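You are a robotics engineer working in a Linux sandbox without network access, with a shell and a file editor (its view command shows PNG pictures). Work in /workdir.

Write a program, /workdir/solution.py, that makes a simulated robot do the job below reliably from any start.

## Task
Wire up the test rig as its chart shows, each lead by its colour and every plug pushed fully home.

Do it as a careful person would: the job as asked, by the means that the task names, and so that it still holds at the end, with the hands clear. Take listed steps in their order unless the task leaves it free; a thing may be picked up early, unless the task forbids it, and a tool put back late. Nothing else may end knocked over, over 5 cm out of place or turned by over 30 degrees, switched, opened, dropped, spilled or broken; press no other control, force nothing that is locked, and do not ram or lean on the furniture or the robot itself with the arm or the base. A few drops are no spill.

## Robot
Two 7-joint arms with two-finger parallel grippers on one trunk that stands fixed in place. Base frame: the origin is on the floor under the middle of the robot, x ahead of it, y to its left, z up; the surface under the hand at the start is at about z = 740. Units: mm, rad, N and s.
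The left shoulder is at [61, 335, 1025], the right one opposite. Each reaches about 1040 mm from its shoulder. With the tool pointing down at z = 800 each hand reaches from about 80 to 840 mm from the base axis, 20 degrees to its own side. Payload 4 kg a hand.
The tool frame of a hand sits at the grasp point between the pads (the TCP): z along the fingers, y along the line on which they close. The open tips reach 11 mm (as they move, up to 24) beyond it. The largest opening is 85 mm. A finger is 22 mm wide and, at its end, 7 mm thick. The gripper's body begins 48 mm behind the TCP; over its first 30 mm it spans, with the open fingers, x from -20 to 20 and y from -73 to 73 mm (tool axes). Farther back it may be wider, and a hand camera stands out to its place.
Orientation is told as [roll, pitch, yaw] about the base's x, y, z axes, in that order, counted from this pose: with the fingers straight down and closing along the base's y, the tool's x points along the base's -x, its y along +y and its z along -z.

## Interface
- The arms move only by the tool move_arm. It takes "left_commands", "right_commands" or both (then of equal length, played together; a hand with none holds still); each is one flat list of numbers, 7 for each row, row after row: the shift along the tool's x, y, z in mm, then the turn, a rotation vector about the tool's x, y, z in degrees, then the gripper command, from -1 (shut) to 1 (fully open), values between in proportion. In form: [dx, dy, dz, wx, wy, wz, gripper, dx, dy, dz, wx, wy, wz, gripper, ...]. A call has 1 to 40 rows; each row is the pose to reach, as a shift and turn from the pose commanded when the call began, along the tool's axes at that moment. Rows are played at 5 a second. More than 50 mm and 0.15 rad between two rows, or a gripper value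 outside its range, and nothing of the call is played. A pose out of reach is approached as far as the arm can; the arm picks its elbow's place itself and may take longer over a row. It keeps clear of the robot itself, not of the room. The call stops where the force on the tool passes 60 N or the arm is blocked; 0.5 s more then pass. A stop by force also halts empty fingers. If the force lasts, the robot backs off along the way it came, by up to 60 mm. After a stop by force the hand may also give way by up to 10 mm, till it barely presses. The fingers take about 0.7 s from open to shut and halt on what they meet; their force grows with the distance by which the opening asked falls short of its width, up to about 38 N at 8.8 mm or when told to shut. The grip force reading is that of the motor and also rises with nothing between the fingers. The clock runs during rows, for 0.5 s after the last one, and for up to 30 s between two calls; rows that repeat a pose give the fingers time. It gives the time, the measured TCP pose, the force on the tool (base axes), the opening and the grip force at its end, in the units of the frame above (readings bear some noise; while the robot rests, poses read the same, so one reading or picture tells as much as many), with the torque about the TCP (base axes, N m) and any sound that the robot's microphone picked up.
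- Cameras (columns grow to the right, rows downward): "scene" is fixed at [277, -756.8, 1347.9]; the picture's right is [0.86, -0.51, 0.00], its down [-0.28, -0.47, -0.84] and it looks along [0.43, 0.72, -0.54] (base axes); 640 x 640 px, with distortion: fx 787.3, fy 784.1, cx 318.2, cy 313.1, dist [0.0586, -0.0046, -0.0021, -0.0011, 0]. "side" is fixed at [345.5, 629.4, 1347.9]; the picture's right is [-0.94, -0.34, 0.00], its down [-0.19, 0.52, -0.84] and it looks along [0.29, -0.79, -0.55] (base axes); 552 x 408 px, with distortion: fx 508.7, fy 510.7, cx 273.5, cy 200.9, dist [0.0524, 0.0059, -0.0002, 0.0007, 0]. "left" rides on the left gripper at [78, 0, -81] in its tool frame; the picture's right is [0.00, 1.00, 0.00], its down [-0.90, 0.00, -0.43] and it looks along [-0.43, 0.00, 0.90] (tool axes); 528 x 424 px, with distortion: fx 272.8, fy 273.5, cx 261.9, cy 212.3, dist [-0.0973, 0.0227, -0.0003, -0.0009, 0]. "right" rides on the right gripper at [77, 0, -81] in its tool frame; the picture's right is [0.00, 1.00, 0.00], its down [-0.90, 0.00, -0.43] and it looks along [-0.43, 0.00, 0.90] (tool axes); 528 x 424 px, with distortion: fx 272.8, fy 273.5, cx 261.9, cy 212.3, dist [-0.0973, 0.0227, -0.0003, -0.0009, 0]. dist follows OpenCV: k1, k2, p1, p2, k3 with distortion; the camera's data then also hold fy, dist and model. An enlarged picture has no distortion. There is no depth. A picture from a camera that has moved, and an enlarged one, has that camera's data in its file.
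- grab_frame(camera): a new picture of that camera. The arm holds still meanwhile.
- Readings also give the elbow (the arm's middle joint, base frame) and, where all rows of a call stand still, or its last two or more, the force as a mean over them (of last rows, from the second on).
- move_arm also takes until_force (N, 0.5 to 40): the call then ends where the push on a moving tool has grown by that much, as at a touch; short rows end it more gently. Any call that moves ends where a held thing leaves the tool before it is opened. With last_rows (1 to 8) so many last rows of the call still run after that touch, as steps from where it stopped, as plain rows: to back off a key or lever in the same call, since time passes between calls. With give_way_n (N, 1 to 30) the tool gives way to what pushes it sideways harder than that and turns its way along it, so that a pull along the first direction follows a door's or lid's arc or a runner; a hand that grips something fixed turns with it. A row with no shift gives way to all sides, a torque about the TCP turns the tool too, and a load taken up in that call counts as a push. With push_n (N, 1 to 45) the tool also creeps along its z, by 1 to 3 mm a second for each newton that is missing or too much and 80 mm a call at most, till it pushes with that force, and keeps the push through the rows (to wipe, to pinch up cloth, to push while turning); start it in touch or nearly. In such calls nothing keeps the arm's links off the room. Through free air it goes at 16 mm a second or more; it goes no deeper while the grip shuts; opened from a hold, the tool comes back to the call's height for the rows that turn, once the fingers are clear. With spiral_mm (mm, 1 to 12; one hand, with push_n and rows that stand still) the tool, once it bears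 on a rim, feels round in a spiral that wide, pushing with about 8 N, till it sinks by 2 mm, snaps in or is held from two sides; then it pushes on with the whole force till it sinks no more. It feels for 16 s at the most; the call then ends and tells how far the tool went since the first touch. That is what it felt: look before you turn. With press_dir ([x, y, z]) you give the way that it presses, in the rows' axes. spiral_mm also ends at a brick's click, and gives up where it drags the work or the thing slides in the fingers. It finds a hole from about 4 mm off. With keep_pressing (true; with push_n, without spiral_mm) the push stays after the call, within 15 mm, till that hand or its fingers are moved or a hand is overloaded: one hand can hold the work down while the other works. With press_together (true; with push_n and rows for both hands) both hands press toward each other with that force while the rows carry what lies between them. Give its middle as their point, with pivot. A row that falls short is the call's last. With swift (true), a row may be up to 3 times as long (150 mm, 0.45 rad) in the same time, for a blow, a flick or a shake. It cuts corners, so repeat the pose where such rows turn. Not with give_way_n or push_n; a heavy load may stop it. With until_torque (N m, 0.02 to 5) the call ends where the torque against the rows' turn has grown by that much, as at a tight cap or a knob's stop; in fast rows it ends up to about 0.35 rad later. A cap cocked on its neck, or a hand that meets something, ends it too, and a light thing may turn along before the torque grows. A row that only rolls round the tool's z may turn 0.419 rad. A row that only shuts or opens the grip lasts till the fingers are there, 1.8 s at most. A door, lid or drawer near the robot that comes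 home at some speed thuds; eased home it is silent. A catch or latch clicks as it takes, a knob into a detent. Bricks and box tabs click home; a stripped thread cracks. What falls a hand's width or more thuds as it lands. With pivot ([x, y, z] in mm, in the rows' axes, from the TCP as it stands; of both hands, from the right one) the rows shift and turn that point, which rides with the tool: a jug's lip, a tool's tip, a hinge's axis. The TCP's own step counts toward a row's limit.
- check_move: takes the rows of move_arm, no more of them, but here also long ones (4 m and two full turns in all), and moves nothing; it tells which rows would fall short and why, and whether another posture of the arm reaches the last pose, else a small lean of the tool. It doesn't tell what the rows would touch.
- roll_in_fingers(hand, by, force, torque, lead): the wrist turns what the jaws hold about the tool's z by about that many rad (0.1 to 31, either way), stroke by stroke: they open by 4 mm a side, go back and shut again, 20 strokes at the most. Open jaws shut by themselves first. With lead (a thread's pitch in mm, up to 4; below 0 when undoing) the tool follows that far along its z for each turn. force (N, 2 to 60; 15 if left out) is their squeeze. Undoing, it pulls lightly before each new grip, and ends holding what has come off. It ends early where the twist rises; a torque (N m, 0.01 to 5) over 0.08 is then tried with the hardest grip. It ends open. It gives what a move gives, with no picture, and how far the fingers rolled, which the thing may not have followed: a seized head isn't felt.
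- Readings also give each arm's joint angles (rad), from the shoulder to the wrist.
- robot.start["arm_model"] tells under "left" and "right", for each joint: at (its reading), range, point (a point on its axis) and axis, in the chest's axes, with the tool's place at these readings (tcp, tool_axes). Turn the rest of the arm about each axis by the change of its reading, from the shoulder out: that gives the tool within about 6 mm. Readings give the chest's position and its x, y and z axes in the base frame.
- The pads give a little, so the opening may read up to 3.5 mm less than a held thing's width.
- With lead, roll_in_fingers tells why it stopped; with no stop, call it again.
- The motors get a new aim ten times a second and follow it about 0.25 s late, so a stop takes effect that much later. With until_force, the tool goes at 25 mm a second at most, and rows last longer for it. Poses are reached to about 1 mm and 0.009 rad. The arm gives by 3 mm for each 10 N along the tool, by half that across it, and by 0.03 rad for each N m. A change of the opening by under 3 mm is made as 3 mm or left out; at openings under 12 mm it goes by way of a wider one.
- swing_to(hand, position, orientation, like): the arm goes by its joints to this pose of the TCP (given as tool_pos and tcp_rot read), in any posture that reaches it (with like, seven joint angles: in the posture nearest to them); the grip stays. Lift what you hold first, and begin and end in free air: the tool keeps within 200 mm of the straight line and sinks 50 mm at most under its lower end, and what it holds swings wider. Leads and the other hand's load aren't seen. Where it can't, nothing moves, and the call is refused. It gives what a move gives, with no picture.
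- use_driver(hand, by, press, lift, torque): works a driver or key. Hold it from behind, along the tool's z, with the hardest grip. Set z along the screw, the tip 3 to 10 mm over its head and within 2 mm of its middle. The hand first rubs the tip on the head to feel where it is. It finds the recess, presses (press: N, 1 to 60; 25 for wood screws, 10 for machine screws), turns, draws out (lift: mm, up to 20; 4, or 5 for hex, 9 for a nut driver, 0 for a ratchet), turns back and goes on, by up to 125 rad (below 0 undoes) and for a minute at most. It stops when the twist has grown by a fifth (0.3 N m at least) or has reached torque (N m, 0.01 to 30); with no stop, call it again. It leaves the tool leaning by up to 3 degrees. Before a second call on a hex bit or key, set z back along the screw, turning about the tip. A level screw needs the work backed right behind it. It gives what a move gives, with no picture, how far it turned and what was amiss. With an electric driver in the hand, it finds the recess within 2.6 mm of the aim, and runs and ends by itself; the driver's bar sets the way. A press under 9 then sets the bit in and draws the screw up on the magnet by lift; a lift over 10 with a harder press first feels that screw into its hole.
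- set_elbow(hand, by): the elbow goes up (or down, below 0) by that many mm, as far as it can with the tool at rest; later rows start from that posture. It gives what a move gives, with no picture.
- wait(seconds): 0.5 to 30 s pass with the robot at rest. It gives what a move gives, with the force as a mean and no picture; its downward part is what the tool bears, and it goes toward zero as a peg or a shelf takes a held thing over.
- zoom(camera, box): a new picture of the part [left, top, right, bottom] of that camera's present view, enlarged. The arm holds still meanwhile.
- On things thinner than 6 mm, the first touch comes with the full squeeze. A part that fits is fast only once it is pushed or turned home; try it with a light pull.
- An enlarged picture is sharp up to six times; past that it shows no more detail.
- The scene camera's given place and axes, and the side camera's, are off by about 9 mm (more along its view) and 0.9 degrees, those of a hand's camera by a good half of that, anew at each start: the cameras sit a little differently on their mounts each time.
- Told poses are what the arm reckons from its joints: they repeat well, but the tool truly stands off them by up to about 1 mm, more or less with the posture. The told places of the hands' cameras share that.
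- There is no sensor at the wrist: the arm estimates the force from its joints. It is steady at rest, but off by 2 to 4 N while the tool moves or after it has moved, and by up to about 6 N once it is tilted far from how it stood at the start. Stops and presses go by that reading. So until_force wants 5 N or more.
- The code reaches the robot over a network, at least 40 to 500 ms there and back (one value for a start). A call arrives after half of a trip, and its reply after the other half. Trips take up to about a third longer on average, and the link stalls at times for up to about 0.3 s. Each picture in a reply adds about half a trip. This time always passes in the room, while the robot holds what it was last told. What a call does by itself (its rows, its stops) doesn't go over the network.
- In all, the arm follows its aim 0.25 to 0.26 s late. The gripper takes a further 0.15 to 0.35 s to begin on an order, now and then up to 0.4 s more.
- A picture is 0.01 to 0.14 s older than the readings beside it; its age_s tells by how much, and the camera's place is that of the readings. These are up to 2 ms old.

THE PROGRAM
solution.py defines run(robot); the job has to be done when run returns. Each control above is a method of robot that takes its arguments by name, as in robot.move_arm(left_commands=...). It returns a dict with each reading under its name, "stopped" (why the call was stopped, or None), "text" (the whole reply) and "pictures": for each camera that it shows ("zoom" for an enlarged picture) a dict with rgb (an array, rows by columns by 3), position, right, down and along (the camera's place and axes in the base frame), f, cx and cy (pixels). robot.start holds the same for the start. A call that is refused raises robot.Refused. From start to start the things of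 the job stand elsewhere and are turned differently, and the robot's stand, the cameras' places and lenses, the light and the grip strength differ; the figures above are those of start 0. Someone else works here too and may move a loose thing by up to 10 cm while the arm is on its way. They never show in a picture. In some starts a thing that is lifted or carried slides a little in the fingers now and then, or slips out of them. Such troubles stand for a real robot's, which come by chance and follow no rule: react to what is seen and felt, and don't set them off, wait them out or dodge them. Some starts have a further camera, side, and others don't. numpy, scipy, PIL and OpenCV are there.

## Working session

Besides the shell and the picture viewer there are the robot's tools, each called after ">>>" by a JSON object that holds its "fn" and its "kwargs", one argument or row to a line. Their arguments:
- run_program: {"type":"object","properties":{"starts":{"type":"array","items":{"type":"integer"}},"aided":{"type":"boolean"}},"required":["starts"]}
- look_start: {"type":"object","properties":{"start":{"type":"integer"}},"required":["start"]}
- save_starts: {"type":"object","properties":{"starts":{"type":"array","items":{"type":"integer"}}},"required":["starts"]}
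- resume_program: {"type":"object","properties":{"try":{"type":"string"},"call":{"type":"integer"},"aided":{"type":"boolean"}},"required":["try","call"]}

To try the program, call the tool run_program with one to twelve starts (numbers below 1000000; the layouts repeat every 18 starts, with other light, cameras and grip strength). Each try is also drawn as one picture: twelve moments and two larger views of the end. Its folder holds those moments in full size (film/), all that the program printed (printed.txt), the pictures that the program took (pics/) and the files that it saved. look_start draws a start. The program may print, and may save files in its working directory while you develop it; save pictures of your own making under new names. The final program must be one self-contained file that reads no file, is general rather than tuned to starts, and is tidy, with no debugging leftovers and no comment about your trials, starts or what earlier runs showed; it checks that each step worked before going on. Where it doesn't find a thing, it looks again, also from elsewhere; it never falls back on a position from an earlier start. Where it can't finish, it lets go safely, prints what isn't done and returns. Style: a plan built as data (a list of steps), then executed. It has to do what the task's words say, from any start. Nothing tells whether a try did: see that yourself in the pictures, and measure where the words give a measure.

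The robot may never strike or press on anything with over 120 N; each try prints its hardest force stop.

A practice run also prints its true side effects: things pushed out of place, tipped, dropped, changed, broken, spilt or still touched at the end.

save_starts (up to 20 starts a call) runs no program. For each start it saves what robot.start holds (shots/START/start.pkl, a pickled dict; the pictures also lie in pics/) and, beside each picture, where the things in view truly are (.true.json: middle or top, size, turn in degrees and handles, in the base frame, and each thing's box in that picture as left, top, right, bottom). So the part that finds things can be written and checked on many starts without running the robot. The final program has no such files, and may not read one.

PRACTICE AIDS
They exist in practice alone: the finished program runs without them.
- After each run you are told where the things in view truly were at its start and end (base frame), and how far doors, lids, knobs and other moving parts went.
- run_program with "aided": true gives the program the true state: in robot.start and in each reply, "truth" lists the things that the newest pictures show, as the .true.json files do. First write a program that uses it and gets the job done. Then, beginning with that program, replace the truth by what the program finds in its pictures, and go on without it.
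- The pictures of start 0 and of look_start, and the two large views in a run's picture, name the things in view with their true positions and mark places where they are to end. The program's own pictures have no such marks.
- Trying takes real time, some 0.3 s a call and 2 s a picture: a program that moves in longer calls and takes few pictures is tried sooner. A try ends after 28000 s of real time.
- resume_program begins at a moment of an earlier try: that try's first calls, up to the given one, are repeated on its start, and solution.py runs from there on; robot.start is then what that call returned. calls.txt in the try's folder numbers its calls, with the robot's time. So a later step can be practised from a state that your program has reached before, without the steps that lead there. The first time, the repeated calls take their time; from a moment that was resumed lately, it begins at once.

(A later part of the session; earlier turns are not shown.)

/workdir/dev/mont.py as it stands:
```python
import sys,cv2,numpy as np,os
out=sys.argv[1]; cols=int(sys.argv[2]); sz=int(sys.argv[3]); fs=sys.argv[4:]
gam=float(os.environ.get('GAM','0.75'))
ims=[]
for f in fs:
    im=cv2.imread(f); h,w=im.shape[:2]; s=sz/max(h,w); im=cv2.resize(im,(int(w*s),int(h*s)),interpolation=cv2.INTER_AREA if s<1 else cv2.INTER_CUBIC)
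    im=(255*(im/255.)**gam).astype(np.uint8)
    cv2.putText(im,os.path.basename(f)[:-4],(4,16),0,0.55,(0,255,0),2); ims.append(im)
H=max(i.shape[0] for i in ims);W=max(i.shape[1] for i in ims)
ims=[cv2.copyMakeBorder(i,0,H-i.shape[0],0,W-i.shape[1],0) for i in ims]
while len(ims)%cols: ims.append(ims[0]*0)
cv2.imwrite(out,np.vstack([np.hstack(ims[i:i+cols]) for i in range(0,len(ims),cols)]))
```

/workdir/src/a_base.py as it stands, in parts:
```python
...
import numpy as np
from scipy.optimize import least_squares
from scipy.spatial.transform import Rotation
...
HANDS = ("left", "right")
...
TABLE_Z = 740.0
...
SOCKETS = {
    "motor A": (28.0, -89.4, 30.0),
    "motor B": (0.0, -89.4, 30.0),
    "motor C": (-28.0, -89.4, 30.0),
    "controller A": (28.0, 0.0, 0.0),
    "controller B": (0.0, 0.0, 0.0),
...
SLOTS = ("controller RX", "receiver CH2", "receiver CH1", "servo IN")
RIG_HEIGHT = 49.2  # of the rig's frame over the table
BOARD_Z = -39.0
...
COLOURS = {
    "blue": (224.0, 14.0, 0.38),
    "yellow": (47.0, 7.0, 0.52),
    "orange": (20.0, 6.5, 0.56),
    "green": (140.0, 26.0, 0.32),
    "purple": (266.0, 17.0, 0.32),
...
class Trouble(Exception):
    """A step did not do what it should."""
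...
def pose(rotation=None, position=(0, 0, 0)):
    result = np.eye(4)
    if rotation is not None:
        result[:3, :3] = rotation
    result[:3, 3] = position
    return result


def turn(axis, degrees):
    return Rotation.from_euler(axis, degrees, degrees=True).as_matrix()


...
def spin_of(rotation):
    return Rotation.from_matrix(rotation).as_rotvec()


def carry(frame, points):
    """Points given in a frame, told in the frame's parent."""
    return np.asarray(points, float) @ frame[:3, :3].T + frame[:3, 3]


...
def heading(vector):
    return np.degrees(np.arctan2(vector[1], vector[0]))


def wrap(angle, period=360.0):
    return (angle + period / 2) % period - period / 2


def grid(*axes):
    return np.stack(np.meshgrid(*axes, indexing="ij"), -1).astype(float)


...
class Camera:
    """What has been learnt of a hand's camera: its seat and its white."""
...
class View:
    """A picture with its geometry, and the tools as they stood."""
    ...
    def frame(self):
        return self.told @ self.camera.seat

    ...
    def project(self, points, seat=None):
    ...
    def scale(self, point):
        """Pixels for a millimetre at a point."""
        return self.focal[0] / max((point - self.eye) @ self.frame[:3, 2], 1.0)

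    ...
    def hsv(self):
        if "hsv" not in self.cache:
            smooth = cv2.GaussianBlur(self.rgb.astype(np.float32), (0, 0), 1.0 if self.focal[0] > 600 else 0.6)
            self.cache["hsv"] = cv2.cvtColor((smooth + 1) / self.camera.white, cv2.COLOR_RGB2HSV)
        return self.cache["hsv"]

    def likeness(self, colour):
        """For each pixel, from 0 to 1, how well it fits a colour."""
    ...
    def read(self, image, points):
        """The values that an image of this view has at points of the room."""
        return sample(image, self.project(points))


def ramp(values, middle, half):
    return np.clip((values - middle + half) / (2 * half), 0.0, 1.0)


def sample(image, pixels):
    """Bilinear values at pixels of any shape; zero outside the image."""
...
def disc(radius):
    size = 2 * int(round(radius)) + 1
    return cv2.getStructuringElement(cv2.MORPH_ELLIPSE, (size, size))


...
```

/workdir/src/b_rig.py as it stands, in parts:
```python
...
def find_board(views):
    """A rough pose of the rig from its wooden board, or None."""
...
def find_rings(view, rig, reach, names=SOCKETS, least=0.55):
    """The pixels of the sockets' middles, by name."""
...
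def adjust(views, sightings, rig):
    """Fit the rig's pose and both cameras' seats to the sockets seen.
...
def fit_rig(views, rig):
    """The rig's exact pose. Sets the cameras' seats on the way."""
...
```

>>> {"fn": "run_program", "kwargs": {
  "starts": [1,7,12,13,14,16],
  "aided": true
}}

```text
start 1: the program ran to its end; ended at 15 s after 20 calls; force stops 0; side effects: none; picture: runs/009_start1/film.png
truly, at the start (base frame, mm): blue lead middle [829.0, -321.0, 743.0]; blue plug middle [787.0, -255.0, 745.0], turned 17.0 degrees; blue plug middle [827.0, -243.0, 745.0], turned 17.0 degrees; yellow lead middle [716.0, -294.0, 743.0]; yellow plug middle [689.0, -220.0, 745.0], turned 5.0 degrees; yellow plug middle [731.0, -217.0, 745.0], turned 5.0 degrees; orange lead middle [598.0, -225.0, 743.0]; orange plug middle [572.0, -151.0, 745.0], turned 4.0 degrees; orange plug middle [614.0, -148.0, 745.0], turned 4.0 degrees; green lead middle [720.0, 282.0, 742.0]; green plug middle [723.0, 208.0, 743.0], turned 20.0 degrees; green plug middle [763.0, 222.0, 743.0], turned 20.0 degrees; purple lead middle [526.0, 162.0, 742.0]; purple plug middle [535.0, 89.0, 743.0], turned 23.0 degrees; purple plug middle [574.0, 105.0, 743.0], turned 23.0 degrees
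truly, at the end (base frame, mm): blue lead middle [829.0, -321.0, 743.0]; blue plug middle [787.0, -255.0, 745.0], turned 17.0 degrees; blue plug middle [827.0, -243.0, 745.0], turned 17.0 degrees; yellow lead middle [716.0, -294.0, 743.0]; yellow plug middle [689.0, -220.0, 745.0], turned 5.0 degrees; yellow plug middle [731.0, -217.0, 745.0], turned 5.0 degrees; orange lead middle [598.0, -225.0, 743.0]; orange plug middle [572.0, -151.0, 745.0], turned 4.0 degrees; orange plug middle [614.0, -148.0, 745.0], turned 4.0 degrees; green lead middle [720.0, 282.0, 742.0]; green plug middle [723.0, 208.0, 743.0], turned 20.0 degrees; green plug middle [763.0, 222.0, 743.0], turned 20.0 degrees; purple lead middle [526.0, 162.0, 742.0]; purple plug middle [535.0, 89.0, 743.0], turned 23.0 degrees; purple plug middle [574.0, 105.0, 743.0], turned 23.0 degrees; wiring chart middle [954.0, 16.0, 873.0], turned -99.0 degrees
board (array([717. , -54. , 789.2]), np.float64(0.0))
0 the left hand fell short of its aim .26, -0.28, -0.09]
right_grip_width: 85.2
right_gripper_force: 0.1
right_joint angles: [0.106, 1.147, -1.459, 0.426, 1.299, 1.89, 3.054]
right_elbow: [440.1, -300.0, 1204.1]
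left joints allow a turn about the tool's z of: [0.873, -5.236]
right joints allow a turn about the tool's z of: [6.109, 0.0]
chest position: [-0.0, -0.1, 1024.9]
chest axes: [[1.0, 0.0, 0.0], [0.0, 1.0, 0.0], [0.0, 0.0, 1.0]]
1 the left hand fell short of its aim 14, -0.33, -0.13]
right_grip_width: 85.2
right_gripper_force: 0.0
right_joint angles: [0.15, 1.161, -1.407, 0.293, 1.297, 1.901, 2.78]
right_elbow: [439.9, -282.9, 1198.9]
left joints allow a turn about the tool's z of: [0.524, -5.411]
right joints allow a turn about the tool's z of: [5.76, -0.175]
chest position: [-0.0, -0.1, 1024.9]
chest axes: [[1.0, 0.0, 0.0], [0.0, 1.0, 0.0], [0.0, 0.0, 1.0]]
rig [716.33 -46.08 788.44] 0.06826029778114895 14.7

start 7: the program ran to its end; ended at 14 s after 18 calls; force stops 0; side effects: none; picture: runs/009_start7/film.png
truly, at the start (base frame, mm): blue lead middle [752.0, -362.0, 743.0]; blue plug middle [753.0, -284.0, 745.0], turned -16.0 degrees; blue plug middle [793.0, -295.0, 745.0], turned -16.0 degrees; yellow lead middle [492.0, -306.0, 743.0]; yellow plug middle [471.0, -231.0, 745.0], turned 0.0 degrees; yellow plug middle [513.0, -231.0, 745.0], turned 1.0 degrees; orange lead middle [492.0, -378.0, 745.0]; orange plug middle [452.0, -310.0, 745.0], turned 16.0 degrees; orange plug middle [494.0, -300.0, 745.0], turned 13.0 degrees; green lead middle [639.0, 254.0, 742.0]; green plug middle [635.0, 180.0, 743.0], turned 14.0 degrees; green plug middle [675.0, 190.0, 743.0], turned 14.0 degrees; purple lead middle [410.0, 143.0, 742.0]; purple plug middle [429.0, 71.0, 743.0], turned 31.0 degrees; purple plug middle [465.0, 93.0, 743.0], turned 31.0 degrees
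truly, at the end (base frame, mm): blue lead middle [752.0, -362.0, 743.0]; blue plug middle [753.0, -284.0, 745.0], turned -16.0 degrees; blue plug middle [793.0, -295.0, 745.0], turned -16.0 degrees; yellow lead middle [492.0, -306.0, 743.0]; yellow plug middle [471.0, -231.0, 745.0], turned 0.0 degrees; yellow plug middle [513.0, -231.0, 745.0], turned 1.0 degrees; orange lead middle [492.0, -378.0, 745.0]; orange plug middle [452.0, -310.0, 745.0], turned 16.0 degrees; orange plug middle [494.0, -300.0, 745.0], turned 13.0 degrees; green lead middle [639.0, 254.0, 742.0]; green plug middle [635.0, 180.0, 743.0], turned 14.0 degrees; green plug middle [675.0, 190.0, 743.0], turned 14.0 degrees; purple lead middle [410.0, 143.0, 742.0]; purple plug middle [429.0, 71.0, 743.0], turned 31.0 degrees; purple plug middle [465.0, 93.0, 743.0], turned 31.0 degrees; wiring chart middle [824.0, -22.0, 873.0], turned -96.0 degrees
board (array([618.83, -98.11, 789.2 ]), np.float64(-0.3603363037109375))
rig [614.57 -95.76 788.57] -0.085957349127173 13.9

start 12: the program ran to its end; ended at 18 s after 18 calls; force stops 0; side effects: none; picture: runs/009_start12/film.png
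truly, at the start (base frame, mm): blue lead middle [721.0, -309.0, 743.0]; blue plug middle [679.0, -243.0, 745.0], turned 18.0 degrees; blue plug middle [719.0, -230.0, 745.0], turned 18.0 degrees; yellow lead middle [503.0, -171.0, 743.0]; yellow plug middle [477.0, -97.0, 745.0], turned 4.0 degrees; yellow plug middle [519.0, -94.0, 745.0], turned 4.0 degrees; orange lead middle [502.0, -306.0, 743.0]; orange plug middle [505.0, -229.0, 748.0], turned -18.0 degrees; orange plug middle [547.0, -241.0, 745.0], turned -20.0 degrees; green lead middle [780.0, 302.0, 742.0]; green plug middle [756.0, 232.0, 743.0], turned -2.0 degrees; green plug middle [798.0, 231.0, 743.0], turned -2.0 degrees; purple lead middle [512.0, 300.0, 742.0]; purple plug middle [499.0, 228.0, 743.0], turned 6.0 degrees; purple plug middle [541.0, 232.0, 743.0], turned 6.0 degrees; wiring chart middle [855.0, -32.0, 873.0], turned -92.0 degrees
truly, at the end (base frame, mm): blue lead middle [721.0, -309.0, 743.0]; blue plug middle [679.0, -243.0, 745.0], turned 18.0 degrees; blue plug middle [719.0, -230.0, 745.0], turned 18.0 degrees; yellow lead middle [503.0, -171.0, 743.0]; yellow plug middle [477.0, -97.0, 745.0], turned 4.0 degrees; yellow plug middle [519.0, -94.0, 745.0], turned 4.0 degrees; orange lead middle [502.0, -306.0, 743.0]; orange plug middle [505.0, -229.0, 748.0], turned -18.0 degrees; orange plug middle [547.0, -241.0, 745.0], turned -20.0 degrees; green lead middle [780.0, 302.0, 742.0]; green plug middle [756.0, 232.0, 743.0], turned -2.0 degrees; green plug middle [798.0, 231.0, 743.0], turned -2.0 degrees; purple lead middle [512.0, 300.0, 742.0]; purple plug middle [499.0, 228.0, 743.0], turned 6.0 degrees; purple plug middle [541.0, 232.0, 743.0], turned 6.0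 degrees; wiring chart middle [855.0, -32.0, 873.0], turned -92.0 degrees
board (array([613. ,   2. , 789.2]), np.float64(0.0))
rig [613.84   4.65 789.62] -0.2644135858903231 17.6

start 13: the program ran to its end; ended at 24 s after 20 calls; force stops 0; side effects: none; picture: runs/009_start13/film.png
truly, at the start (base frame, mm): blue lead middle [804.0, -363.0, 743.0]; blue plug middle [779.0, -290.0, 745.0], turned 3.0 degrees; blue plug middle [821.0, -287.0, 745.0], turned 3.0 degrees; yellow lead middle [717.0, -408.0, 743.0]; yellow plug middle [698.0, -332.0, 745.0], turned -2.0 degrees; yellow plug middle [740.0, -333.0, 745.0], turned -1.0 degrees; orange lead middle [623.0, -260.0, 755.0]; orange plug middle [575.0, -204.0, 746.0], turned 29.0 degrees; orange plug middle [611.0, -184.0, 746.0], turned 29.0 degrees; green lead middle [797.0, 218.0, 742.0]; green plug middle [743.0, 167.0, 743.0], turned -29.0 degrees; green plug middle [780.0, 146.0, 743.0], turned -29.0 degrees; purple lead middle [575.0, 140.0, 742.0]; purple plug middle [583.0, 66.0, 743.0], turned 22.0 degrees; purple plug middle [620.0, 81.0, 743.0], turned 21.0 degrees
truly, at the end (base frame, mm): blue lead middle [804.0, -363.0, 743.0]; blue plug middle [779.0, -290.0, 745.0], turned 3.0 degrees; blue plug middle [821.0, -287.0, 745.0], turned 3.0 degrees; yellow lead middle [717.0, -408.0, 743.0]; yellow plug middle [698.0, -332.0, 745.0], turned -2.0 degrees; yellow plug middle [740.0, -333.0, 745.0], turned -1.0 degrees; orange lead middle [623.0, -260.0, 755.0]; orange plug middle [575.0, -204.0, 746.0], turned 29.0 degrees; orange plug middle [611.0, -184.0, 746.0], turned 29.0 degrees; green lead middle [797.0, 218.0, 742.0]; green plug middle [743.0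, 167.0, 743.0], turned -29.0 degrees; green plug middle [780.0, 146.0, 743.0], turned -29.0 degrees; purple lead middle [575.0, 140.0, 742.0]; purple plug middle [583.0, 66.0, 743.0], turned 22.0 degrees; purple plug middle [620.0, 81.0, 743.0], turned 21.0 degrees; wiring chart middle [961.0, -82.0, 873.0], turned -90.0 degrees
board (array([ 718. , -111. ,  789.2]), np.float64(0.0))
0 the left hand fell short of its aim 19, 0.32, -0.15]
right_grip_width: 85.1
right_gripper_force: 0.0
right_joint angles: [0.351, 1.033, 0.806, 0.387, -0.698, 1.81, -2.681]
right_elbow: [404.0, -212.0, 1236.0]
left joints allow a turn about the tool's z of: [0.873, -5.061]
right joints allow a turn about the tool's z of: [0.349, -5.76]
chest position: [-0.0, 0.0, 1024.9]
chest axes: [[1.0, 0.0, 0.0], [0.0, 1.0, 0.0], [0.0, 0.0, 1.0]]
1 the left hand fell short of its aim 4, -0.1, -0.09]
right_grip_width: 85.1
right_gripper_force: 0.0
right_joint angles: [0.342, 1.04, 0.813, 0.377, -0.705, 1.812, -2.796]
right_elbow: [407.1, -215.0, 1234.0]
left joints allow a turn about the tool's z of: [0.873, -5.236]
right joints allow a turn about the tool's z of: [0.175, -5.934]
chest position: [-0.0, 0.0, 1024.9]
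chest axes: [[1.0, 0.0, 0.0], [0.0, 1.0, 0.0], [0.0, 0.0, 1.0]]
rig [715.54 -96.69 788.82] 0.36254121229566577 22.9

start 14: the program ran to its end; ended at 16 s after 19 calls; force stops 0; side effects: none; picture: runs/009_start14/film.png
truly, at the start (base frame, mm): blue lead middle [743.0, -455.0, 743.0]; blue plug middle [713.0, -383.0, 745.0], turned 7.0 degrees; blue plug middle [755.0, -378.0, 745.0], turned 7.0 degrees; yellow lead middle [617.0, -448.0, 743.0]; yellow plug middle [614.0, -370.0, 745.0], turned -14.0 degrees; yellow plug middle [655.0, -380.0, 745.0], turned -14.0 degrees; orange lead middle [440.0, -334.0, 743.0]; orange plug middle [396.0, -269.0, 745.0], turned 18.0 degrees; orange plug middle [436.0, -255.0, 745.0], turned 18.0 degrees; green lead middle [735.0, 127.0, 742.0]; green plug middle [679.0, 79.0, 743.0], turned -32.0 degrees; green plug middle [715.0, 56.0, 743.0], turned -32.0 degrees; purple lead middle [445.0, 74.0, 742.0]; purple plug middle [461.0, 1.0, 743.0], turned 28.0 degrees; purple plug middle [498.0, 21.0, 743.0], turned 28.0 degrees; motor heatsink middle [510.0, 400.0, 749.0], turned -90.0 degrees
truly, at the end (base frame, mm): blue lead middle [743.0, -455.0, 743.0]; blue plug middle [713.0, -383.0, 745.0], turned 7.0 degrees; blue plug middle [755.0, -378.0, 745.0], turned 7.0 degrees; yellow lead middle [617.0, -448.0, 743.0]; yellow plug middle [614.0, -370.0, 745.0], turned -14.0 degrees; yellow plug middle [655.0, -380.0, 745.0], turned -14.0 degrees; orange lead middle [440.0, -334.0, 743.0]; orange plug middle [396.0, -269.0, 745.0], turned 18.0 degrees; orange plug middle [436.0, -255.0, 745.0], turned 18.0 degrees; green lead middle [735.0, 127.0, 742.0]; green plug middle [679.0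, 79.0, 743.0], turned -32.0 degrees; green plug middle [715.0, 56.0, 743.0], turned -32.0 degrees; purple lead middle [445.0, 74.0, 742.0]; purple plug middle [461.0, 1.0, 743.0], turned 28.0 degrees; purple plug middle [498.0, 21.0, 743.0], turned 28.0 degrees; wiring chart middle [874.0, -109.0, 873.0], turned -89.0 degrees
board (array([ 614. , -151. ,  789.2]), np.float64(0.0))
1 the left hand fell short of its aim 0.12, 0.04, 0.28]
right_grip_width: 85.1
right_gripper_force: 0.0
right_joint angles: [0.614, 1.22, 1.937, 1.063, -1.419, 2.049, -3.063]
right_elbow: [392.9, -113.0, 1163.7]
left joints allow a turn about the tool's z of: [0.175, -6.109]
right joints allow a turn about the tool's z of: [0.0, -6.283]
chest position: [0.1, -0.1, 1025.0]
chest axes: [[1.0, 0.0, 0.0], [0.0, 1.0, 0.0], [0.0, 0.0, 1.0]]
rig [ 615.23 -145.3   789.54] -0.06835794358617024 15.8

start 16: the program ran to its end; ended at 19 s after 18 calls; force stops 0; side effects: none; picture: runs/009_start16/film.png
truly, at the start (base frame, mm): blue lead middle [726.0, -289.0, 743.0]; blue plug middle [676.0, -229.0, 745.0], turned 24.0 degrees; blue plug middle [715.0, -212.0, 745.0], turned 24.0 degrees; yellow lead middle [588.0, -308.0, 743.0]; yellow plug middle [596.0, -230.0, 745.0], turned -22.0 degrees; yellow plug middle [635.0, -245.0, 745.0], turned -21.0 degrees; orange lead middle [552.0, -245.0, 743.0]; orange plug middle [521.0, -177.0, 745.0], turned 17.0 degrees; orange plug middle [561.0, -165.0, 745.0], turned 17.0 degrees; green lead middle [779.0, 229.0, 742.0]; green plug middle [759.0, 158.0, 743.0], turned 1.0 degrees; green plug middle [801.0, 159.0, 743.0], turned 1.0 degrees; purple lead middle [574.0, 367.0, 742.0]; purple plug middle [587.0, 294.0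, 743.0], turned 26.0 degrees; purple plug middle [625.0, 312.0, 743.0], turned 26.0 degrees; wiring chart middle [879.0, -100.0, 873.0], turned -86.0 degrees
truly, at the end (base frame, mm): blue lead middle [726.0, -289.0, 743.0]; blue plug middle [676.0, -229.0, 745.0], turned 24.0 degrees; blue plug middle [715.0, -212.0, 745.0], turned 24.0 degrees; yellow lead middle [588.0, -308.0, 743.0]; yellow plug middle [596.0, -230.0, 745.0], turned -22.0 degrees; yellow plug middle [635.0, -245.0, 745.0], turned -21.0 degrees; orange lead middle [552.0, -245.0, 743.0]; orange plug middle [521.0, -177.0, 745.0], turned 17.0 degrees; orange plug middle [561.0, -165.0, 745.0], turned 17.0 degrees; green lead middle [779.0, 229.0, 742.0]; green plug middle [759.0, 158.0, 743.0], turned 1.0 degrees; green plug middle [801.0, 159.0, 743.0], turned 1.0 degrees; purple lead middle [574.0, 367.0, 742.0]; purple plug middle [587.0, 294.0, 743.0], turned 26.0 degrees; purple plug middle [625.0, 312.0, 743.0], turned 26.0 degrees; wiring chart middle [879.0, -100.0, 873.0], turned -86.0 degrees
board (array([620. ,  -6. , 789.2]), np.float64(0.0))
rig [616.     5.11 789.16] 0.2505294759773872 18.0
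```

```bash
cd /workdir; python3 - <<'E'
import pickle,numpy as np
np.set_printoptions(precision=2,suppress=True,linewidth=200)
for i in range(18):
    s=pickle.load(open(f'shots/{i}/start.pkl','rb'))
    print(i,np.array(s['left_joint angles']),np.array(s['right_joint angles']),s['right_elbow'])
print(s['arm_model']['left']); print([k for k in s])
E
grep -h "joints allow" -r runs/008_start0/calls.txt | head -3; head -c 1500 runs/009_start14/calls.txt
cat > dev/load.py <<'E'
import sys,pickle,glob,os; sys.path.insert(0,'/workdir/src')
import numpy as np
np.set_printoptions(precision=2,suppress=True,linewidth=200)
for f in sorted(glob.glob('/workdir/src/[a-x]_*.py')): exec(compile(open(f).read(),f,'exec'))
def load(f,cams=None):
    d=pickle.load(open(f,'rb'))
    c=Camera(); c.white=d['white']; c.seat=d['seat']
    if cams is not None: c=cams.setdefault(d['hand'],c)
    v=View(d['pic'],d['hand'],c,d['tools'],d['widths']); v.extra=d.get('extra'); return v
E
cat > dev/t_rig.py <<'E'
from load import *
for d in sorted(glob.glob('/workdir/runs/009_*')):
    cams={}; w=[load(f,cams) for f in sorted(glob.glob(d+'/w_*.pkl'))]; vs=[load(f,cams) for f in sorted(glob.glob(d+'/s?_*.pkl'))]
    rig=fit_rig(vs,find_board(w)); S=[find_rings(v,rig,3.0) for v in vs]
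    _,seats,m=adjust(vs,S,rig); print(d,[len(s) for s in S],np.percentile(m,[50,90,100]),[(seats[h][:3,3],np.degrees(spin_of(seats[h][:3,:3]))) for h in HANDS])
    out=[]
    for n in SOCKETS:
        o=[(v,s[n]) for v,s in zip(vs,S) if n in s]
        x=least_squares(lambda x:np.concatenate([(v.project(carry(rig,x))-p)/v.scale(carry(rig,x)) for v,p in o]),SOCKETS[n]).x
        out.append(x-SOCKETS[n])
    print(np.array(out).T)
E
cd dev; python3 t_rig.py
```

```text
0 [ 0.21  0.41 -0.51  1.41  0.2   1.38  2.43] [-0.91  0.55 -1.55  1.51  0.55  1.6   2.53] [182.9, -508.1, 1386.2]
1 [ 0.15  0.33 -0.46  1.48  0.15  1.36  2.52] [-0.6   0.61 -1.38  1.44  0.6   1.57  2.41] [249.1, -471.8, 1373.1]
2 [ 0.2   0.31 -0.39  1.38  0.12  1.48  2.55] [ 2.21 -0.46  1.41  1.61  0.46  1.6   2.34] [176.8, -469.9, 1404.0]
3 [ 0.21  0.35 -0.46  1.26  0.15  1.57  2.5 ] [-0.51  0.29 -1.11  1.54  0.27  1.47  2.52] [158.1, -395.0, 1428.8]
4 [-0.21  0.54 -0.85  1.4   0.41  1.38  2.5 ] [-0.49  0.52 -1.12  1.46  0.47  1.45  2.51] [237.0, -434.1, 1392.0]
5 [ 0.33  0.42 -0.37  1.4   0.15  1.35  2.44] [-0.6   0.57 -1.25  1.55  0.55  1.42  2.46] [239.0, -464.0, 1382.0]
6 [-0.27  0.55 -0.98  1.34  0.45  1.48  2.46] [-0.11  0.34 -0.76  1.52  0.24  1.38  2.47] [195.2, -351.9, 1423.2]
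7 [ 0.09  0.33 -0.57  1.32  0.18  1.54  2.5 ] [-0.8   0.61 -1.5   1.55  0.61  1.55  2.44] [215.9, -506.9, 1373.0]
8 [-0.1   0.23 -0.6   1.56  0.13  1.39  2.63] [-0.35  0.56 -1.    1.49  0.48  1.34  2.46] [265.1, -413.0, 1383.1]
9 [ 0.01  0.3  -0.61  1.4   0.17  1.5   2.53] [-0.78  0.53 -1.42  1.46  0.52  1.59  2.53] [199.8, -482.0, 1391.9]
10 [-0.43  0.62 -1.2   1.42  0.58  1.49  2.38] [-0.28  0.54 -0.96  1.35  0.44  1.47  2.49] [260.0, -396.1, 1388.9]
11 [ 0.32  0.38 -0.37  1.2   0.14  1.58  2.48] [-0.58  0.37 -1.27  1.57  0.35  1.47  2.43] [177.0, -417.9, 1419.0]
12 [-0.1   0.22 -0.58  1.56  0.12  1.4   2.65] [-0.34  0.55 -0.97  1.49  0.45  1.34  2.48] [259.2, -408.9, 1386.9]
13 [ 0.36  0.4  -0.34  1.18  0.13  1.58  2.47] [ 0.53  0.45  0.93  1.49 -0.36  1.38 -2.72] [227.1, -242.0, 1400.9]
14 [ 0.25  0.37 -0.41  1.35  0.14  1.46  2.48] [ 0.53  0.49  1.09  1.52 -0.44  1.4  -2.55] [240.0, -235.0, 1393.1]
15 [ 0.14  0.33 -0.5   1.3   0.15  1.56  2.52] [ 2.15 -0.47  1.36  1.62  0.46  1.61  2.35] [170.0, -478.1, 1402.8]
16 [-0.01  0.36 -0.37  1.38  0.13  1.43  2.79] [-0.34  0.56 -0.99  1.49  0.48  1.35  2.46] [264.8, -411.1, 1383.0]
17 [-0.02  0.23 -0.52  1.49  0.11  1.45  2.64] [-0.54  0.58 -1.21  1.52  0.54  1.42  2.44] [248.0, -453.0, 1380.8]
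{'at': [-0.02321, 0.22829, -0.52308, 1.4947, 0.11414, 1.44915, 2.63841], 'range': [[-3.05433, 3.05433], [-2.19911, 2.19911], [-3.05433, 3.05433], [0.03491, 2.53073], [-3.05433, 3.05433], [-2.04204, 2.04204], [-3.05433, 3.05433]], 'point': [[60.0, 330.0, -128.4], [59.9, 335.4, 0.0], [107.3, 342.9, 204.9], [151.9, 338.4, 410.6], [330.3, 233.2, 386.0], [422.4, 182.4, 373.1], [422.3, 182.2, 205.6]], 'axis': [[0.0, 0.0, -1.0], [-0.0233, 0.9997, 0.0], [0.2262, 0.0053, 0.9741], [0.4662, 0.8774, -0.113], [0.87, -0.4779, -0.1215], [0.4815, 0.8765, 0.0], [-0.0001, 0.0, -1.0]], 'slides': [False, False, False, False, False, False, False], 'tcp': [422.2, 182.2, 63.6], 'tool_axes': [[-1.0, -0.0008, 0.0001], [-0.0008, 1.0, 0.0], [-0.0001, 0.0, -1.0]]}
['stopped', 'text', 'time_s', 'left_tool_pos', 'left_tcp_rot', 'left_ft_force', 'left_wrist_torque', 'left_grip_width', 'left_gripper_force', 'left_joint angles', 'left_elbow', 'right_tool_pos', 'right_tcp_rot', 'right_ft_force', 'right_wrist_torque', 'right_grip_width', 'right_gripper_force', 'right_joint angles', 'right_elbow', 'chest position', 'chest axes', 'pictures', 'arm_model']
1 2.1 s move_arm
2 2.2 s grab_frame
3 2.4 s grab_frame
4 4.7 s move_arm
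5 4.8 s zoom
6 5.0 s zoom
7 8.1 s move_arm
8 9.1 s move_arm
9 9.2 s zoom
10 9.3 s zoom
11 12.2 s move_arm
12 12.2 s zoom
13 12.4 s zoom
14 14.2 s move_arm
15 14.3 s zoom
16 14.5 s zoom
17 15.8 s move_arm
18 15.8 s grab_frame
19 16.0 s grab_frame
/workdir/runs/009_start1 [7, 7, 7, 7, 7, 7, 7, 7] [0.22 0.38 0.59] [(array([ 0.87, -0.  , -5.62]), array([-0.42,  0.42,  0.11])), (array([-3.64,  0.95, -2.1 ]), array([0.33, 0.82, 0.73]))]
[[-0.05  0.1   0.26 -0.04 -0.02 -0.01  0.05  0.06  0.09  0.09]
 [ 0.2   0.13  0.07  0.   -0.   -0.01 -0.04 -0.08 -0.11 -0.12]
 [-0.26 -0.11 -0.07 -0.05 -0.02 -0.01 -0.04 -0.05 -0.13 -0.1 ]]
/workdir/runs/009_start12 [5, 7, 7, 7, 7, 7, 7, 7] [0.42 0.98 1.38] [(array([-2.65,  4.65,  3.73]), array([-0.21, -0.11, -0.27])), (array([-6.25,  2.36, -8.46]), array([0.88, 0.3 , 0.88]))]
[[ 0.12  0.29  0.47 -0.18  0.04  0.12 -0.02 -0.12 -0.13 -0.23]
 [ 0.56  0.53  0.49  0.01  0.09  0.09 -0.2  -0.36 -0.43 -0.39]
 [-0.62 -0.42 -0.29  0.04 -0.03  0.01  0.1   0.   -0.   -0.09]]
/workdir/runs/009_start13 [7, 7, 7, 7, 7, 7, 7, 7] [0.25 0.54 0.75] [(array([ 3.37, -4.94, 10.11]), array([-0.43,  0.27, -0.35])), (array([-2.43,  4.98,  2.95]), array([0.35, 0.43, 0.15]))]
[[ 0.3   0.22  0.14  0.14  0.03 -0.06  0.09 -0.09 -0.13 -0.06]
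 [ 0.14  0.22  0.3  -0.08 -0.04  0.03 -0.12 -0.07 -0.09 -0.09]
 [-0.58 -0.49 -0.49 -0.19 -0.09  0.03 -0.04  0.2   0.26  0.05]]
/workdir/runs/009_start14 [6, 7, 6, 6, 7, 7, 7, 7] [0.19 0.35 0.52] [(array([-0.96,  4.07, -2.77]), array([-0.35,  0.12, -0.  ])), (array([1.81, 2.27, 2.6 ]), array([0.04, 0.23, 0.27]))]
[[ 0.08  0.07  0.06  0.02 -0.06  0.01  0.01  0.03  0.03 -0.06]
 [ 0.14  0.14  0.14  0.    0.01  0.02 -0.03 -0.1  -0.15 -0.08]
 [-0.11 -0.06 -0.09 -0.05  0.   -0.01  0.01 -0.01 -0.04 -0.02]]
/workdir/runs/009_start16 [5, 7, 7, 5, 7, 7, 7, 7] [0.2  0.44 0.57] [(array([-2.96, -2.74,  2.02]), array([-0.27,  0.56,  0.04])), (array([-0.96,  3.03, -1.87]), array([ 0.64, -0.02, -0.16]))]
[[ 0.18  0.09 -0.    0.12  0.01 -0.07  0.01 -0.03 -0.07  0.08]
 [ 0.    0.05  0.11 -0.06 -0.01  0.08 -0.07 -0.06  0.06 -0.05]
 [-0.27 -0.11 -0.01 -0.19 -0.07 -0.01 -0.07  0.04  0.16 -0.11]]
/workdir/runs/009_start7 [6, 6, 7, 6, 7, 7, 7, 7] [0.26 0.48 0.89] [(array([ 2.75, -6.45, -5.94]), array([-0.42, -0.69, -0.1 ])), (array([ -0.33,   4.71, -11.32]), array([-0.25,  0.31,  0.07]))]
[[ 0.21  0.17  0.14  0.06 -0.01 -0.13 -0.02 -0.01 -0.01 -0.13]
 [ 0.04  0.02 -0.01 -0.02  0.   -0.01 -0.    0.02 -0.   -0.  ]
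 [-0.37 -0.19 -0.1  -0.12 -0.12  0.   -0.04  0.06  0.09  0.28]]
```

```bash
cd /workdir; python3 dev/mont.py tmp/m.png 4 440 runs/009_start{1,7,13}/{w_left,w_right,c_left,c_right}.png
```

```text
(no output)
```

View /workdir/tmp/m.png

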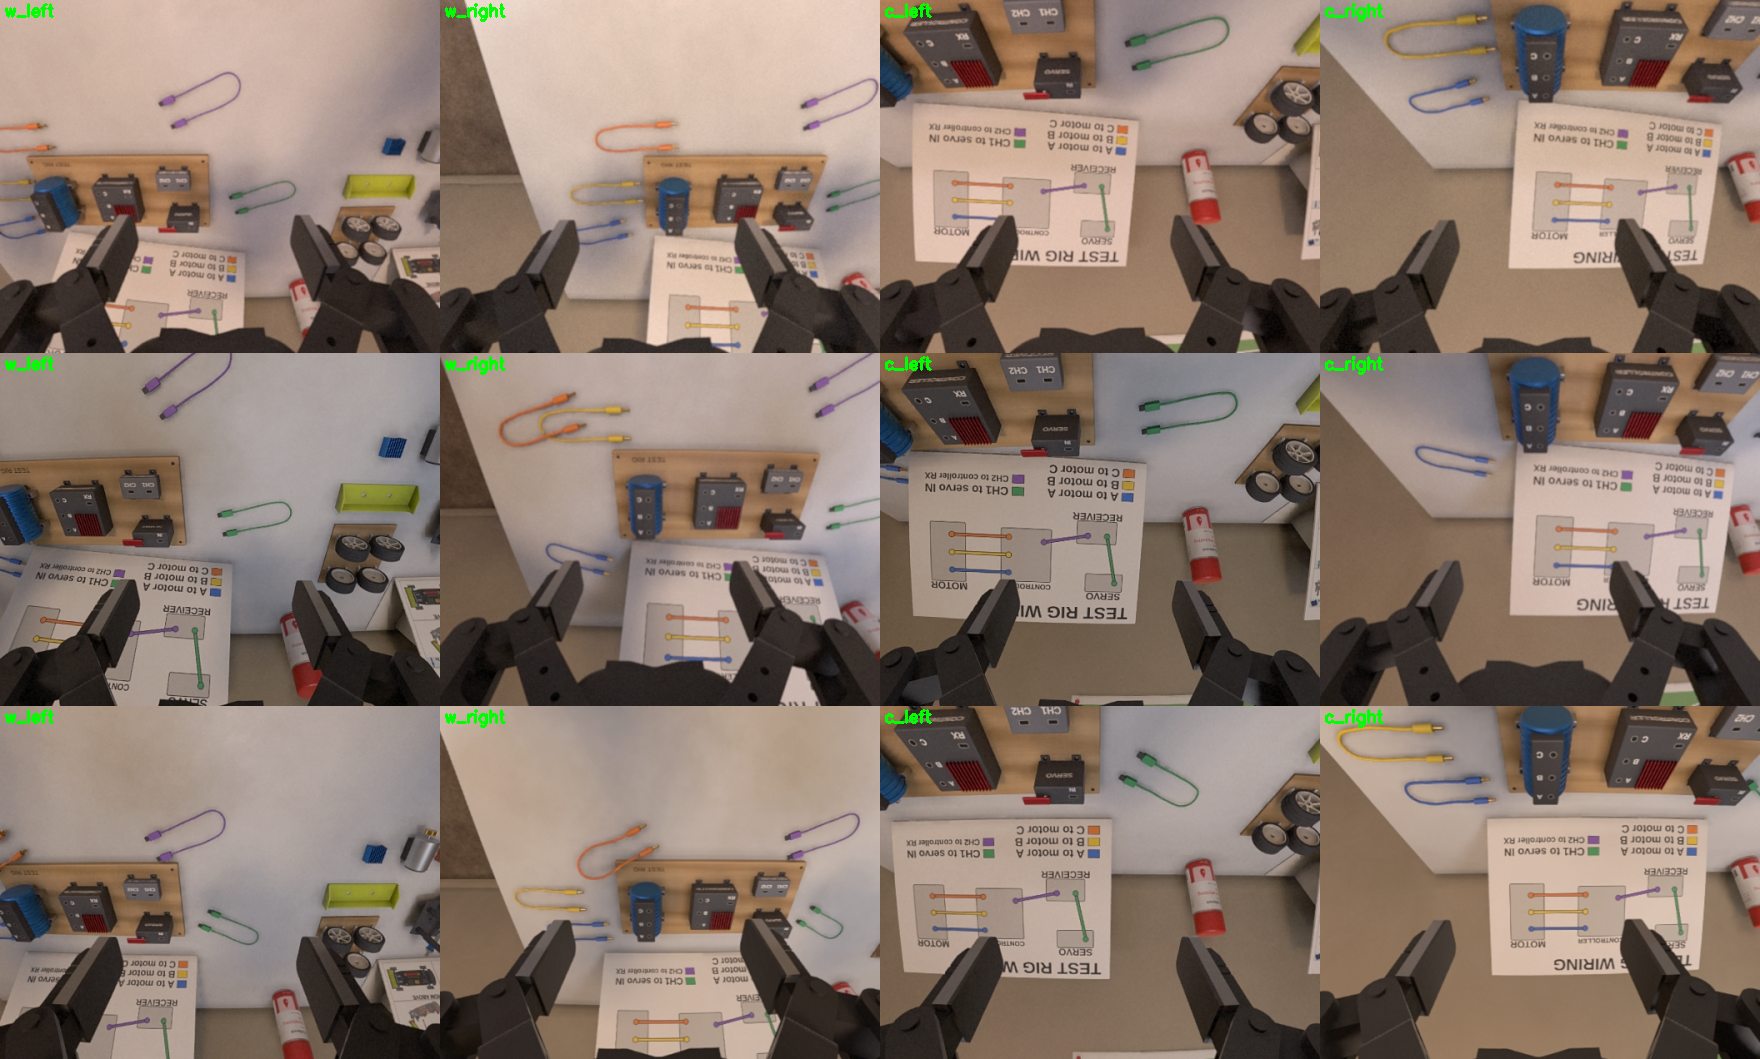

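```bash
cd /workdir; cat dev/e6.py | head -60; cd src; cat > c_chart.py <<'E'
# --------------------------------------------------------------------------
# Reading the chart
# --------------------------------------------------------------------------

# Places on the chart's face: to the left from its middle, and up from its foot.
CHART_DOTS = {
    "motor A": (-131, 210), "motor B": (-131, 178), "motor C": (-131, 146),
    "controller A": (-29, 210), "controller B": (-29, 178), "controller C": (-29, 146),
    "controller RX": (34, 153), "receiver CH2": (111, 139), "receiver CH1": (145, 139),
    "servo IN": (162, 224),
}
CHART_KEYS = [(180, 66), (181, 45), (181, 24), (-14, 66), (-14, 45)]
CHART_CORNERS = [(-210, 0), (210, 0), (210, 300), (-210, 300)]
CHART_SLOPE = np.radians(62)


def on_chart(places):
    """Places of the face in the chart's frame, which lies mid-way along its foot."""
    left, up = np.moveaxis(np.array(places, float), -1, 0)
    return np.stack([up * np.cos(CHART_SLOPE), left, up * np.sin(CHART_SLOPE)], -1)


def ink(view):
    """Small coloured marks, without the broad coloured areas."""
    colourful = np.minimum(view.hsv()[..., 1], 0.6) * ramp(view.hsv()[..., 2], 0.3, 0.1)
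    size = view.focal[0] / 400
    return cv2.GaussianBlur(cv2.morphologyEx(colourful, cv2.MORPH_TOPHAT, disc(14 * size)), (0, 0), 2 * size)


def find_chart(views, rig):
    marks = on_chart(list(CHART_DOTS.values()) + CHART_KEYS)
    inks = [ink(view) for view in views]
    middle, yaw = carry(rig, [180, 20, -RIG_HEIGHT]), heading(rig[:3, 0])
    for reach, step, swing, notch in ((240, 5, 30, 2), (10, 1, 3, 0.5)):
        feet = middle + grid(np.arange(-reach / 2, reach / 2 + 1, step), np.arange(-reach, reach + 1, step), [0])
        feet, trials = feet.reshape(-1, 3), []
        for angle in yaw + np.arange(-swing, swing + notch, notch):
            points = feet[:, None] + marks @ turn("z", angle).T
            scores = np.sqrt(sum(view.read(image, points) for view, image in zip(views, inks))).sum(1)
            trials.append((scores.max(), angle, scores.argmax()))
        _, yaw, best = max(trials)
        middle = feet[best]
    return pose(turn("z", yaw), middle)


def read_chart(views, chart):
    """The two sockets of each colour, by the colours of the chart's dots."""
    wiring = {colour: [] for colour in COLOURS}
    patch = grid(*[np.arange(-4, 5)] * 2).reshape(-1, 2)
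    for name, place in CHART_DOTS.items():
        points = carry(chart, on_chart(patch + place))
        votes = {colour: sum(view.read(view.likeness((hue, 1.3 * spread, 0.25)), points).mean() for view in views)
                 for colour, (hue, spread, _) in COLOURS.items()}
        if max(votes.values()) < 0.25:
            raise Trouble("the chart's dot for %s can't be made out" % name)
        wiring[max(votes, key=votes.get)].append(name)
    if any(len(ends) != 2 or (ends[0] in SLOTS) != (ends[1] in SLOTS) for ends in wiring.values()):
        raise Trouble("the chart's colours do not pair up")
    return wiring


E
cat > d_lead.py <<'E'
# --------------------------------------------------------------------------
# Finding a lead that lies on the table
# --------------------------------------------------------------------------

LEAD_LENGTH = 268.0  # of its coloured part
CORD_Z = TABLE_Z + 2.0


def box(xs, ys, zs):
    return grid(xs, ys, zs).reshape(-1, 3)


MOTOR_BOX = box((-58, 52), (-116, -63), (BOARD_Z, 30))


def blank(image, view, points):
    """Clear an image where a convex thing stands in the view."""
    if ((points - view.eye) @ view.frame[:3, 2]).min() > 20:
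        cv2.fillConvexPoly(image, cv2.convexHull(np.clip(view.project(points), -9999, 9999).astype(np.int32)), 0)


def cord_likeness(view, colour):
    """Likeness to a colour that also takes in cords which blur has made pale."""
    if ("cord", colour) not in view.cache:
        if "against" not in view.cache:
            ground = cv2.medianBlur(view.rgb, 2 * int(view.focal[0] / 22) + 1).astype(np.float32) + 1
            smooth = cv2.GaussianBlur(view.rgb.astype(np.float32), (0, 0), 0.8) + 1
            tint = cv2.cvtColor(ground / view.camera.white, cv2.COLOR_RGB2HSV)
            pale = (tint[..., 1] < 0.25) & (tint[..., 2] > 0.35)
            view.cache["against"] = cv2.split(cv2.cvtColor(smooth / ground, cv2.COLOR_RGB2HSV)), pale
        (h, s, v), pale = view.cache["against"]
        hue, spread, least = COLOURS[colour]
        faint = (np.abs(wrap(h - hue)) < 1.4 * spread) * ramp(s, 0.6 * least, 0.08) * (v > 0.4) * pale
        view.cache["cord", colour] = np.maximum(faint, view.likeness(COLOURS[colour])).astype(np.float32)
    return view.cache["cord", colour].copy()


def longest_path(mask, strength):
    """The cells along the middle of a thin shape, from end to end."""
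    cells = np.argwhere(mask)
    pairs = cKDTree(cells).query_pairs(1.5, output_type="ndarray")
    steps = np.linalg.norm(cells[pairs[:, 0]] - cells[pairs[:, 1]], axis=1)
    toll = 1 / (0.15 + strength[mask][pairs].mean(1)) ** 2
    plain, weighted = (coo_matrix((costs, pairs.T), (len(cells),) * 2).tocsr() for costs in (steps, steps * toll))
    first = dijkstra(plain, False, 0).argmax()
    path = [dijkstra(plain, False, first).argmax()]
    before = dijkstra(weighted, False, first, return_predecessors=True)[1]
    while path[-1] != first:
        path.append(before[path[-1]])
    return cells[path]


def evenly(line):
    """A line with a point at every millimetre."""
    run = np.r_[0, np.cumsum(np.linalg.norm(np.diff(line, axis=0), axis=1))]
    return np.stack([np.interp(np.arange(0, run[-1] + 1e-6), run, column) for column in line.T], 1)


class TableMap:
    """The leads' colours as seen from above, a cell for each millimetre."""

    def __init__(self, views, rig, chart, middle, reach, height=CORD_Z):
        self.views, self.rig, self.chart = views, rig, chart
        spans = [np.arange(-half, half) + centre for centre, half in zip(middle, reach)]
        self.plane = grid(*spans, [height])[:, :, 0]
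        self.pixels = [view.project(self.plane) for view in views]

    def colour(self, colour):
        layers = []
        for view, pixels in zip(self.views, self.pixels):
            image = cord_likeness(view, colour)
            blank(image, view, carry(self.chart, on_chart(CHART_CORNERS)))
            if colour == "blue":
                blank(image, view, carry(self.rig, MOTOR_BOX))
            layers.append(sample(image, pixels))
        return np.max(layers, axis=0)

    def trace(self, colour):
        """The line of the thin shape of this colour that is most like a lead, or None."""
        strength = self.colour(colour)
        seen = (strength > 0.5).astype(np.uint8)
        count, labels, stats, _ = cv2.connectedComponentsWithStats(seen)
        seen = seen * (stats[labels, cv2.CC_STAT_AREA] >= 14).astype(np.uint8)
        count, labels, stats, _ = cv2.connectedComponentsWithStats(cv2.dilate(seen, disc(6)))
        strength, lines = cv2.GaussianBlur(strength, (0, 0), 2.0), []
        for label in 1 + np.argsort(-stats[1:, cv2.CC_STAT_AREA])[:6]:
            shape = labels == label
            line = evenly(gaussian_filter1d(self.plane[tuple(longest_path(shape, strength).T)], 3, 0, mode="nearest"))
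            if len(line) > 50 and 1.0 < seen[shape].sum() / len(line) < 11.0:
                lines.append(line[6:-6])
        return min(lines, key=lambda line: abs(len(line) - LEAD_LENGTH), default=None)

    def others(self, colour):
        """Points of the other leads."""
        seen = np.max([self.colour(other) for other in COLOURS if other != colour], axis=0) > 0.5
        return self.plane[cv2.morphologyEx(seen.astype(np.uint8), cv2.MORPH_OPEN, np.ones((2, 2))) > 0][::3]


E
sed -i 's/^from scipy.optimize import least_squares/from scipy.ndimage import gaussian_filter1d\nfrom scipy.optimize import least_squares\nfrom scipy.sparse import coo_matrix\nfrom scipy.sparse.csgraph import dijkstra\nfrom scipy.spatial import cKDTree/' a_base.py
sed -i 's/(28.0, -89.4, 30.0)/(28.1, -89.3, 29.8)/; s/(0.0, -89.4, 30.0)/(0.1, -89.3, 29.8)/; s/(-28.0, -89.4, 30.0)/(-27.9, -89.3, 29.8)/' a_base.py
cd ../dev; cat > t_lead.py <<'E'
from load import *
import time
ims=[]
for d in sorted(glob.glob('/workdir/runs/009_*')):
    cams={}; w=[load(f,cams) for f in sorted(glob.glob(d+'/w_*.pkl'))]; vs=[load(f,cams) for f in sorted(glob.glob(d+'/s?_*.pkl'))]
    rig=fit_rig(vs,find_board(w)); c=[load(f,cams) for f in sorted(glob.glob(d+'/c_*.pkl'))]
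    t=time.time(); ch=find_chart(c,rig); print(d,carry(ch,[96.5,0,0]),heading(ch[:3,0]),time.time()-t)
    try: print({k:[x[-3:] for x in v] for k,v in read_chart(c,ch).items()})
    except Trouble as e: print(e)
    t=time.time(); m=TableMap(w,rig,ch,(640,-30),(340,520))
    im=np.zeros(m.plane.shape[:2]+(3,),np.uint8); L=[]
    for col,b in zip(COLOURS,[(255,90,0),(0,255,255),(0,128,255),(0,255,0),(255,0,200)]):
        im=np.maximum(im,(m.colour(col)[...,None]*b).astype(np.uint8))
        l=m.trace(col); L.append(None if l is None else len(l))
        if l is not None:
            q=(l[len(l)//2,:2]-m.plane[0,0,:2])[::-1].astype(int); cv2.circle(im,tuple(q.tolist()),8,(255,255,255),2)
    print(L,time.time()-t); ims.append(cv2.resize(im[::-1,::-1],None,fx=.6,fy=.6,interpolation=cv2.INTER_AREA))
cv2.imwrite('/workdir/tmp/m.png',np.vstack([np.hstack(ims[:3]),np.hstack(ims[3:])]))
E
python3 t_lead.py
```

```text
def run(robot):
    x=X(robot)
    def sh(r,h,t): print(t,r[h+'_tool_pos'],r[h+'_tcp_rot'],'F',r[h+'_ft_force'],r[h+'_grip_width'],[l[:230] for l in r['text'].split('\n') if not l.startswith(('left','right','chest','time'))])
    def raw(h,p,R,n=2,hold=1):
        p0,Ra=x.cmd[h]; w=np.degrees(Rot.from_matrix(Ra.T@R).as_rotvec()); d=Ra.T@(p-p0); rows=[]
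        for i in list(range(1,n+1))+[n]*hold: rows+=list(d*i/n)+list(w*i/n)+[x.g[h]]
        x.cmd[h]=(p,R); return x.upd(robot.move_arm(**{h+'_commands':rows}))
    def press(h,R,dz,lim,sgn=1):
        p0,Rm0=meas(x.last,h); F0=x.last[h+'_ft_force'][2]; c0=x.cmd[h]
        for i in range(25):
            pm,Rm=meas(x.last,h); pc,Rc=x.cmd[h]
            e=p0-pm; e[2]=-dz*sgn
            r=raw(h,pc+e,Rm0@Rm.T@Rc); sh(r,h,'  %.1f %.1f %.1f'%tuple(x.cmd[h][0]-c0[0]))
            if 'heard' in r['text'] or sgn*(r[h+'_ft_force'][2]-F0)>lim: break
        pm,Rm=meas(x.last,h)
        sh(raw(h,np.array([c0[0][0],c0[0][1],pm[2]]),c0[1],3,2),h,'relax')
    for h,col,c,yaw,sock,L,s,sg in (('right','orange',[481,-156,745],-23,'mC',18.5,5,1),):
        th=50
        a=sg*np.array([-np.sin(np.radians(yaw)),np.cos(np.radians(yaw)),0]); c=np.array(c,float)
        R=ori(yaw-sg*90,th); corner=c-a*(L-s); corner[2]=740; p=corner-R@[-11,0,24]
        x.go(h,[p[0],p[1],900],R,g=G(26))
        x.go(h,p+[0,0,0.8],hold=2)
        x.go(h,g=-1,hold=4)
        pm,Rm=meas(x.last,h); tip=Rm.T@(c+L*a-pm); tip[1]=0
        x.go(h,p+[0,0,150])
        R=ori(0,th-90); S=np.array(SO[sock])
        x.go(h,S+[0,0,60]-R@tip,R,hold=1)
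        x.go(h,S+[0,0,2]-R@tip,R,hold=2); sh(x.last,h,'hover')
        x.zoom('h0',h,[212,190,312,290]);print(plugs(x.last,col))
        press(h,R,2,36)
        x.zoom('h1',h,[212,190,312,290]);print(plugs(x.last,col))
        press(h,R,2,30,-1)
        x.zoom('h2',h,[212,190,312,290]);print(plugs(x.last,col))
        x.go(h,S+[0,0,6]-R@tip,R,hold=2); sh(x.last,h,'hover')
        x.zoom('h3',h,[212,190,312,290]);print(plugs(x.last,col))
        press(h,R,4,10)
        x.zoom('h4',h,[212,190,312,290]);print(plugs(x.last,col))
        x.go(h,g=G(22),hold=4); sh(x.last,h,'open')
        x.zoom('h5',h,[212,190,312,290]);print(plugs(x.last,col))
        low=R@[11,0,24]
        x.go(h,S+[0,0,34]-low,hold=1,step=10)
        x.go(h,g=-1,hold=4); sh(x.last,h,'shut')
        x.zoom('h6',h,[212,170,312,270]);print(plugs(x.last,col));x.zoomat('h7','scene',S+[0,0,20],54)
        press(h,R,3,40)
        x.go(h,g=G(22),hold=4); sh(x.last,h,'open')
        x.zoom('h8',h,[212,170,312,270]);print(plugs(x.last,col))
/workdir/runs/009_start1 [955.71  14.84 739.26] -8.461450509083129 0.2891881465911865
{'blue': ['r A', 'r A'], 'yellow': ['r B', 'r B'], 'orange': ['r C', 'r C'], 'green': ['CH1', ' IN'], 'purple': [' RX', 'CH2']}
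[128, 290, 283, None, 281] 0.607576847076416
/workdir/runs/009_start12 [852.34 -33.28 740.41] -1.784098999989147 0.31252598762512207
{'blue': ['r A', 'r A'], 'yellow': ['r B', 'r B'], 'orange': ['r C', 'r C'], 'green': ['CH1', ' IN'], 'purple': [' RX', 'CH2']}
[276, 306, 283, 142, 277] 0.5699348449707031
/workdir/runs/009_start13 [963.85 -83.25 739.69] 0.8268053399456943 0.2903866767883301
{'blue': ['r A', 'r A'], 'yellow': ['r B', 'r B'], 'orange': ['r C', 'r C'], 'green': ['CH1', ' IN'], 'purple': [' RX', 'CH2']}
[110, 295, 307, None, 282] 0.5188882350921631
/workdir/runs/009_start14 [ 875.69 -110.22  740.35] 1.412651466970958 0.29284119606018066
{'blue': ['r A', 'r A'], 'yellow': ['r B', 'r B'], 'orange': ['r C', 'r C'], 'green': ['CH1', ' IN'], 'purple': [' RX', 'CH2']}
[278, 299, 277, None, 283] 0.5027487277984619
/workdir/runs/009_start16 [881.98 -99.39 739.99] 5.232462109958237 0.2918252944946289
{'blue': ['r A', 'r A'], 'yellow': ['r B', 'r B'], 'orange': ['r C', 'r C'], 'green': ['CH1', ' IN'], 'purple': [' RX', 'CH2']}
[277, 291, 286, None, None] 0.5157220363616943
/workdir/runs/009_start7 [824.61 -23.57 739.39] -5.606446605519763 0.2979164123535156
{'blue': ['r A', 'r A'], 'yellow': ['r B', 'r B'], 'orange': ['r C', 'r C'], 'green': ['CH1', ' IN'], 'purple': [' RX', 'CH2']}
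[180, 301, 285, 204, 131] 0.5534272193908691
```

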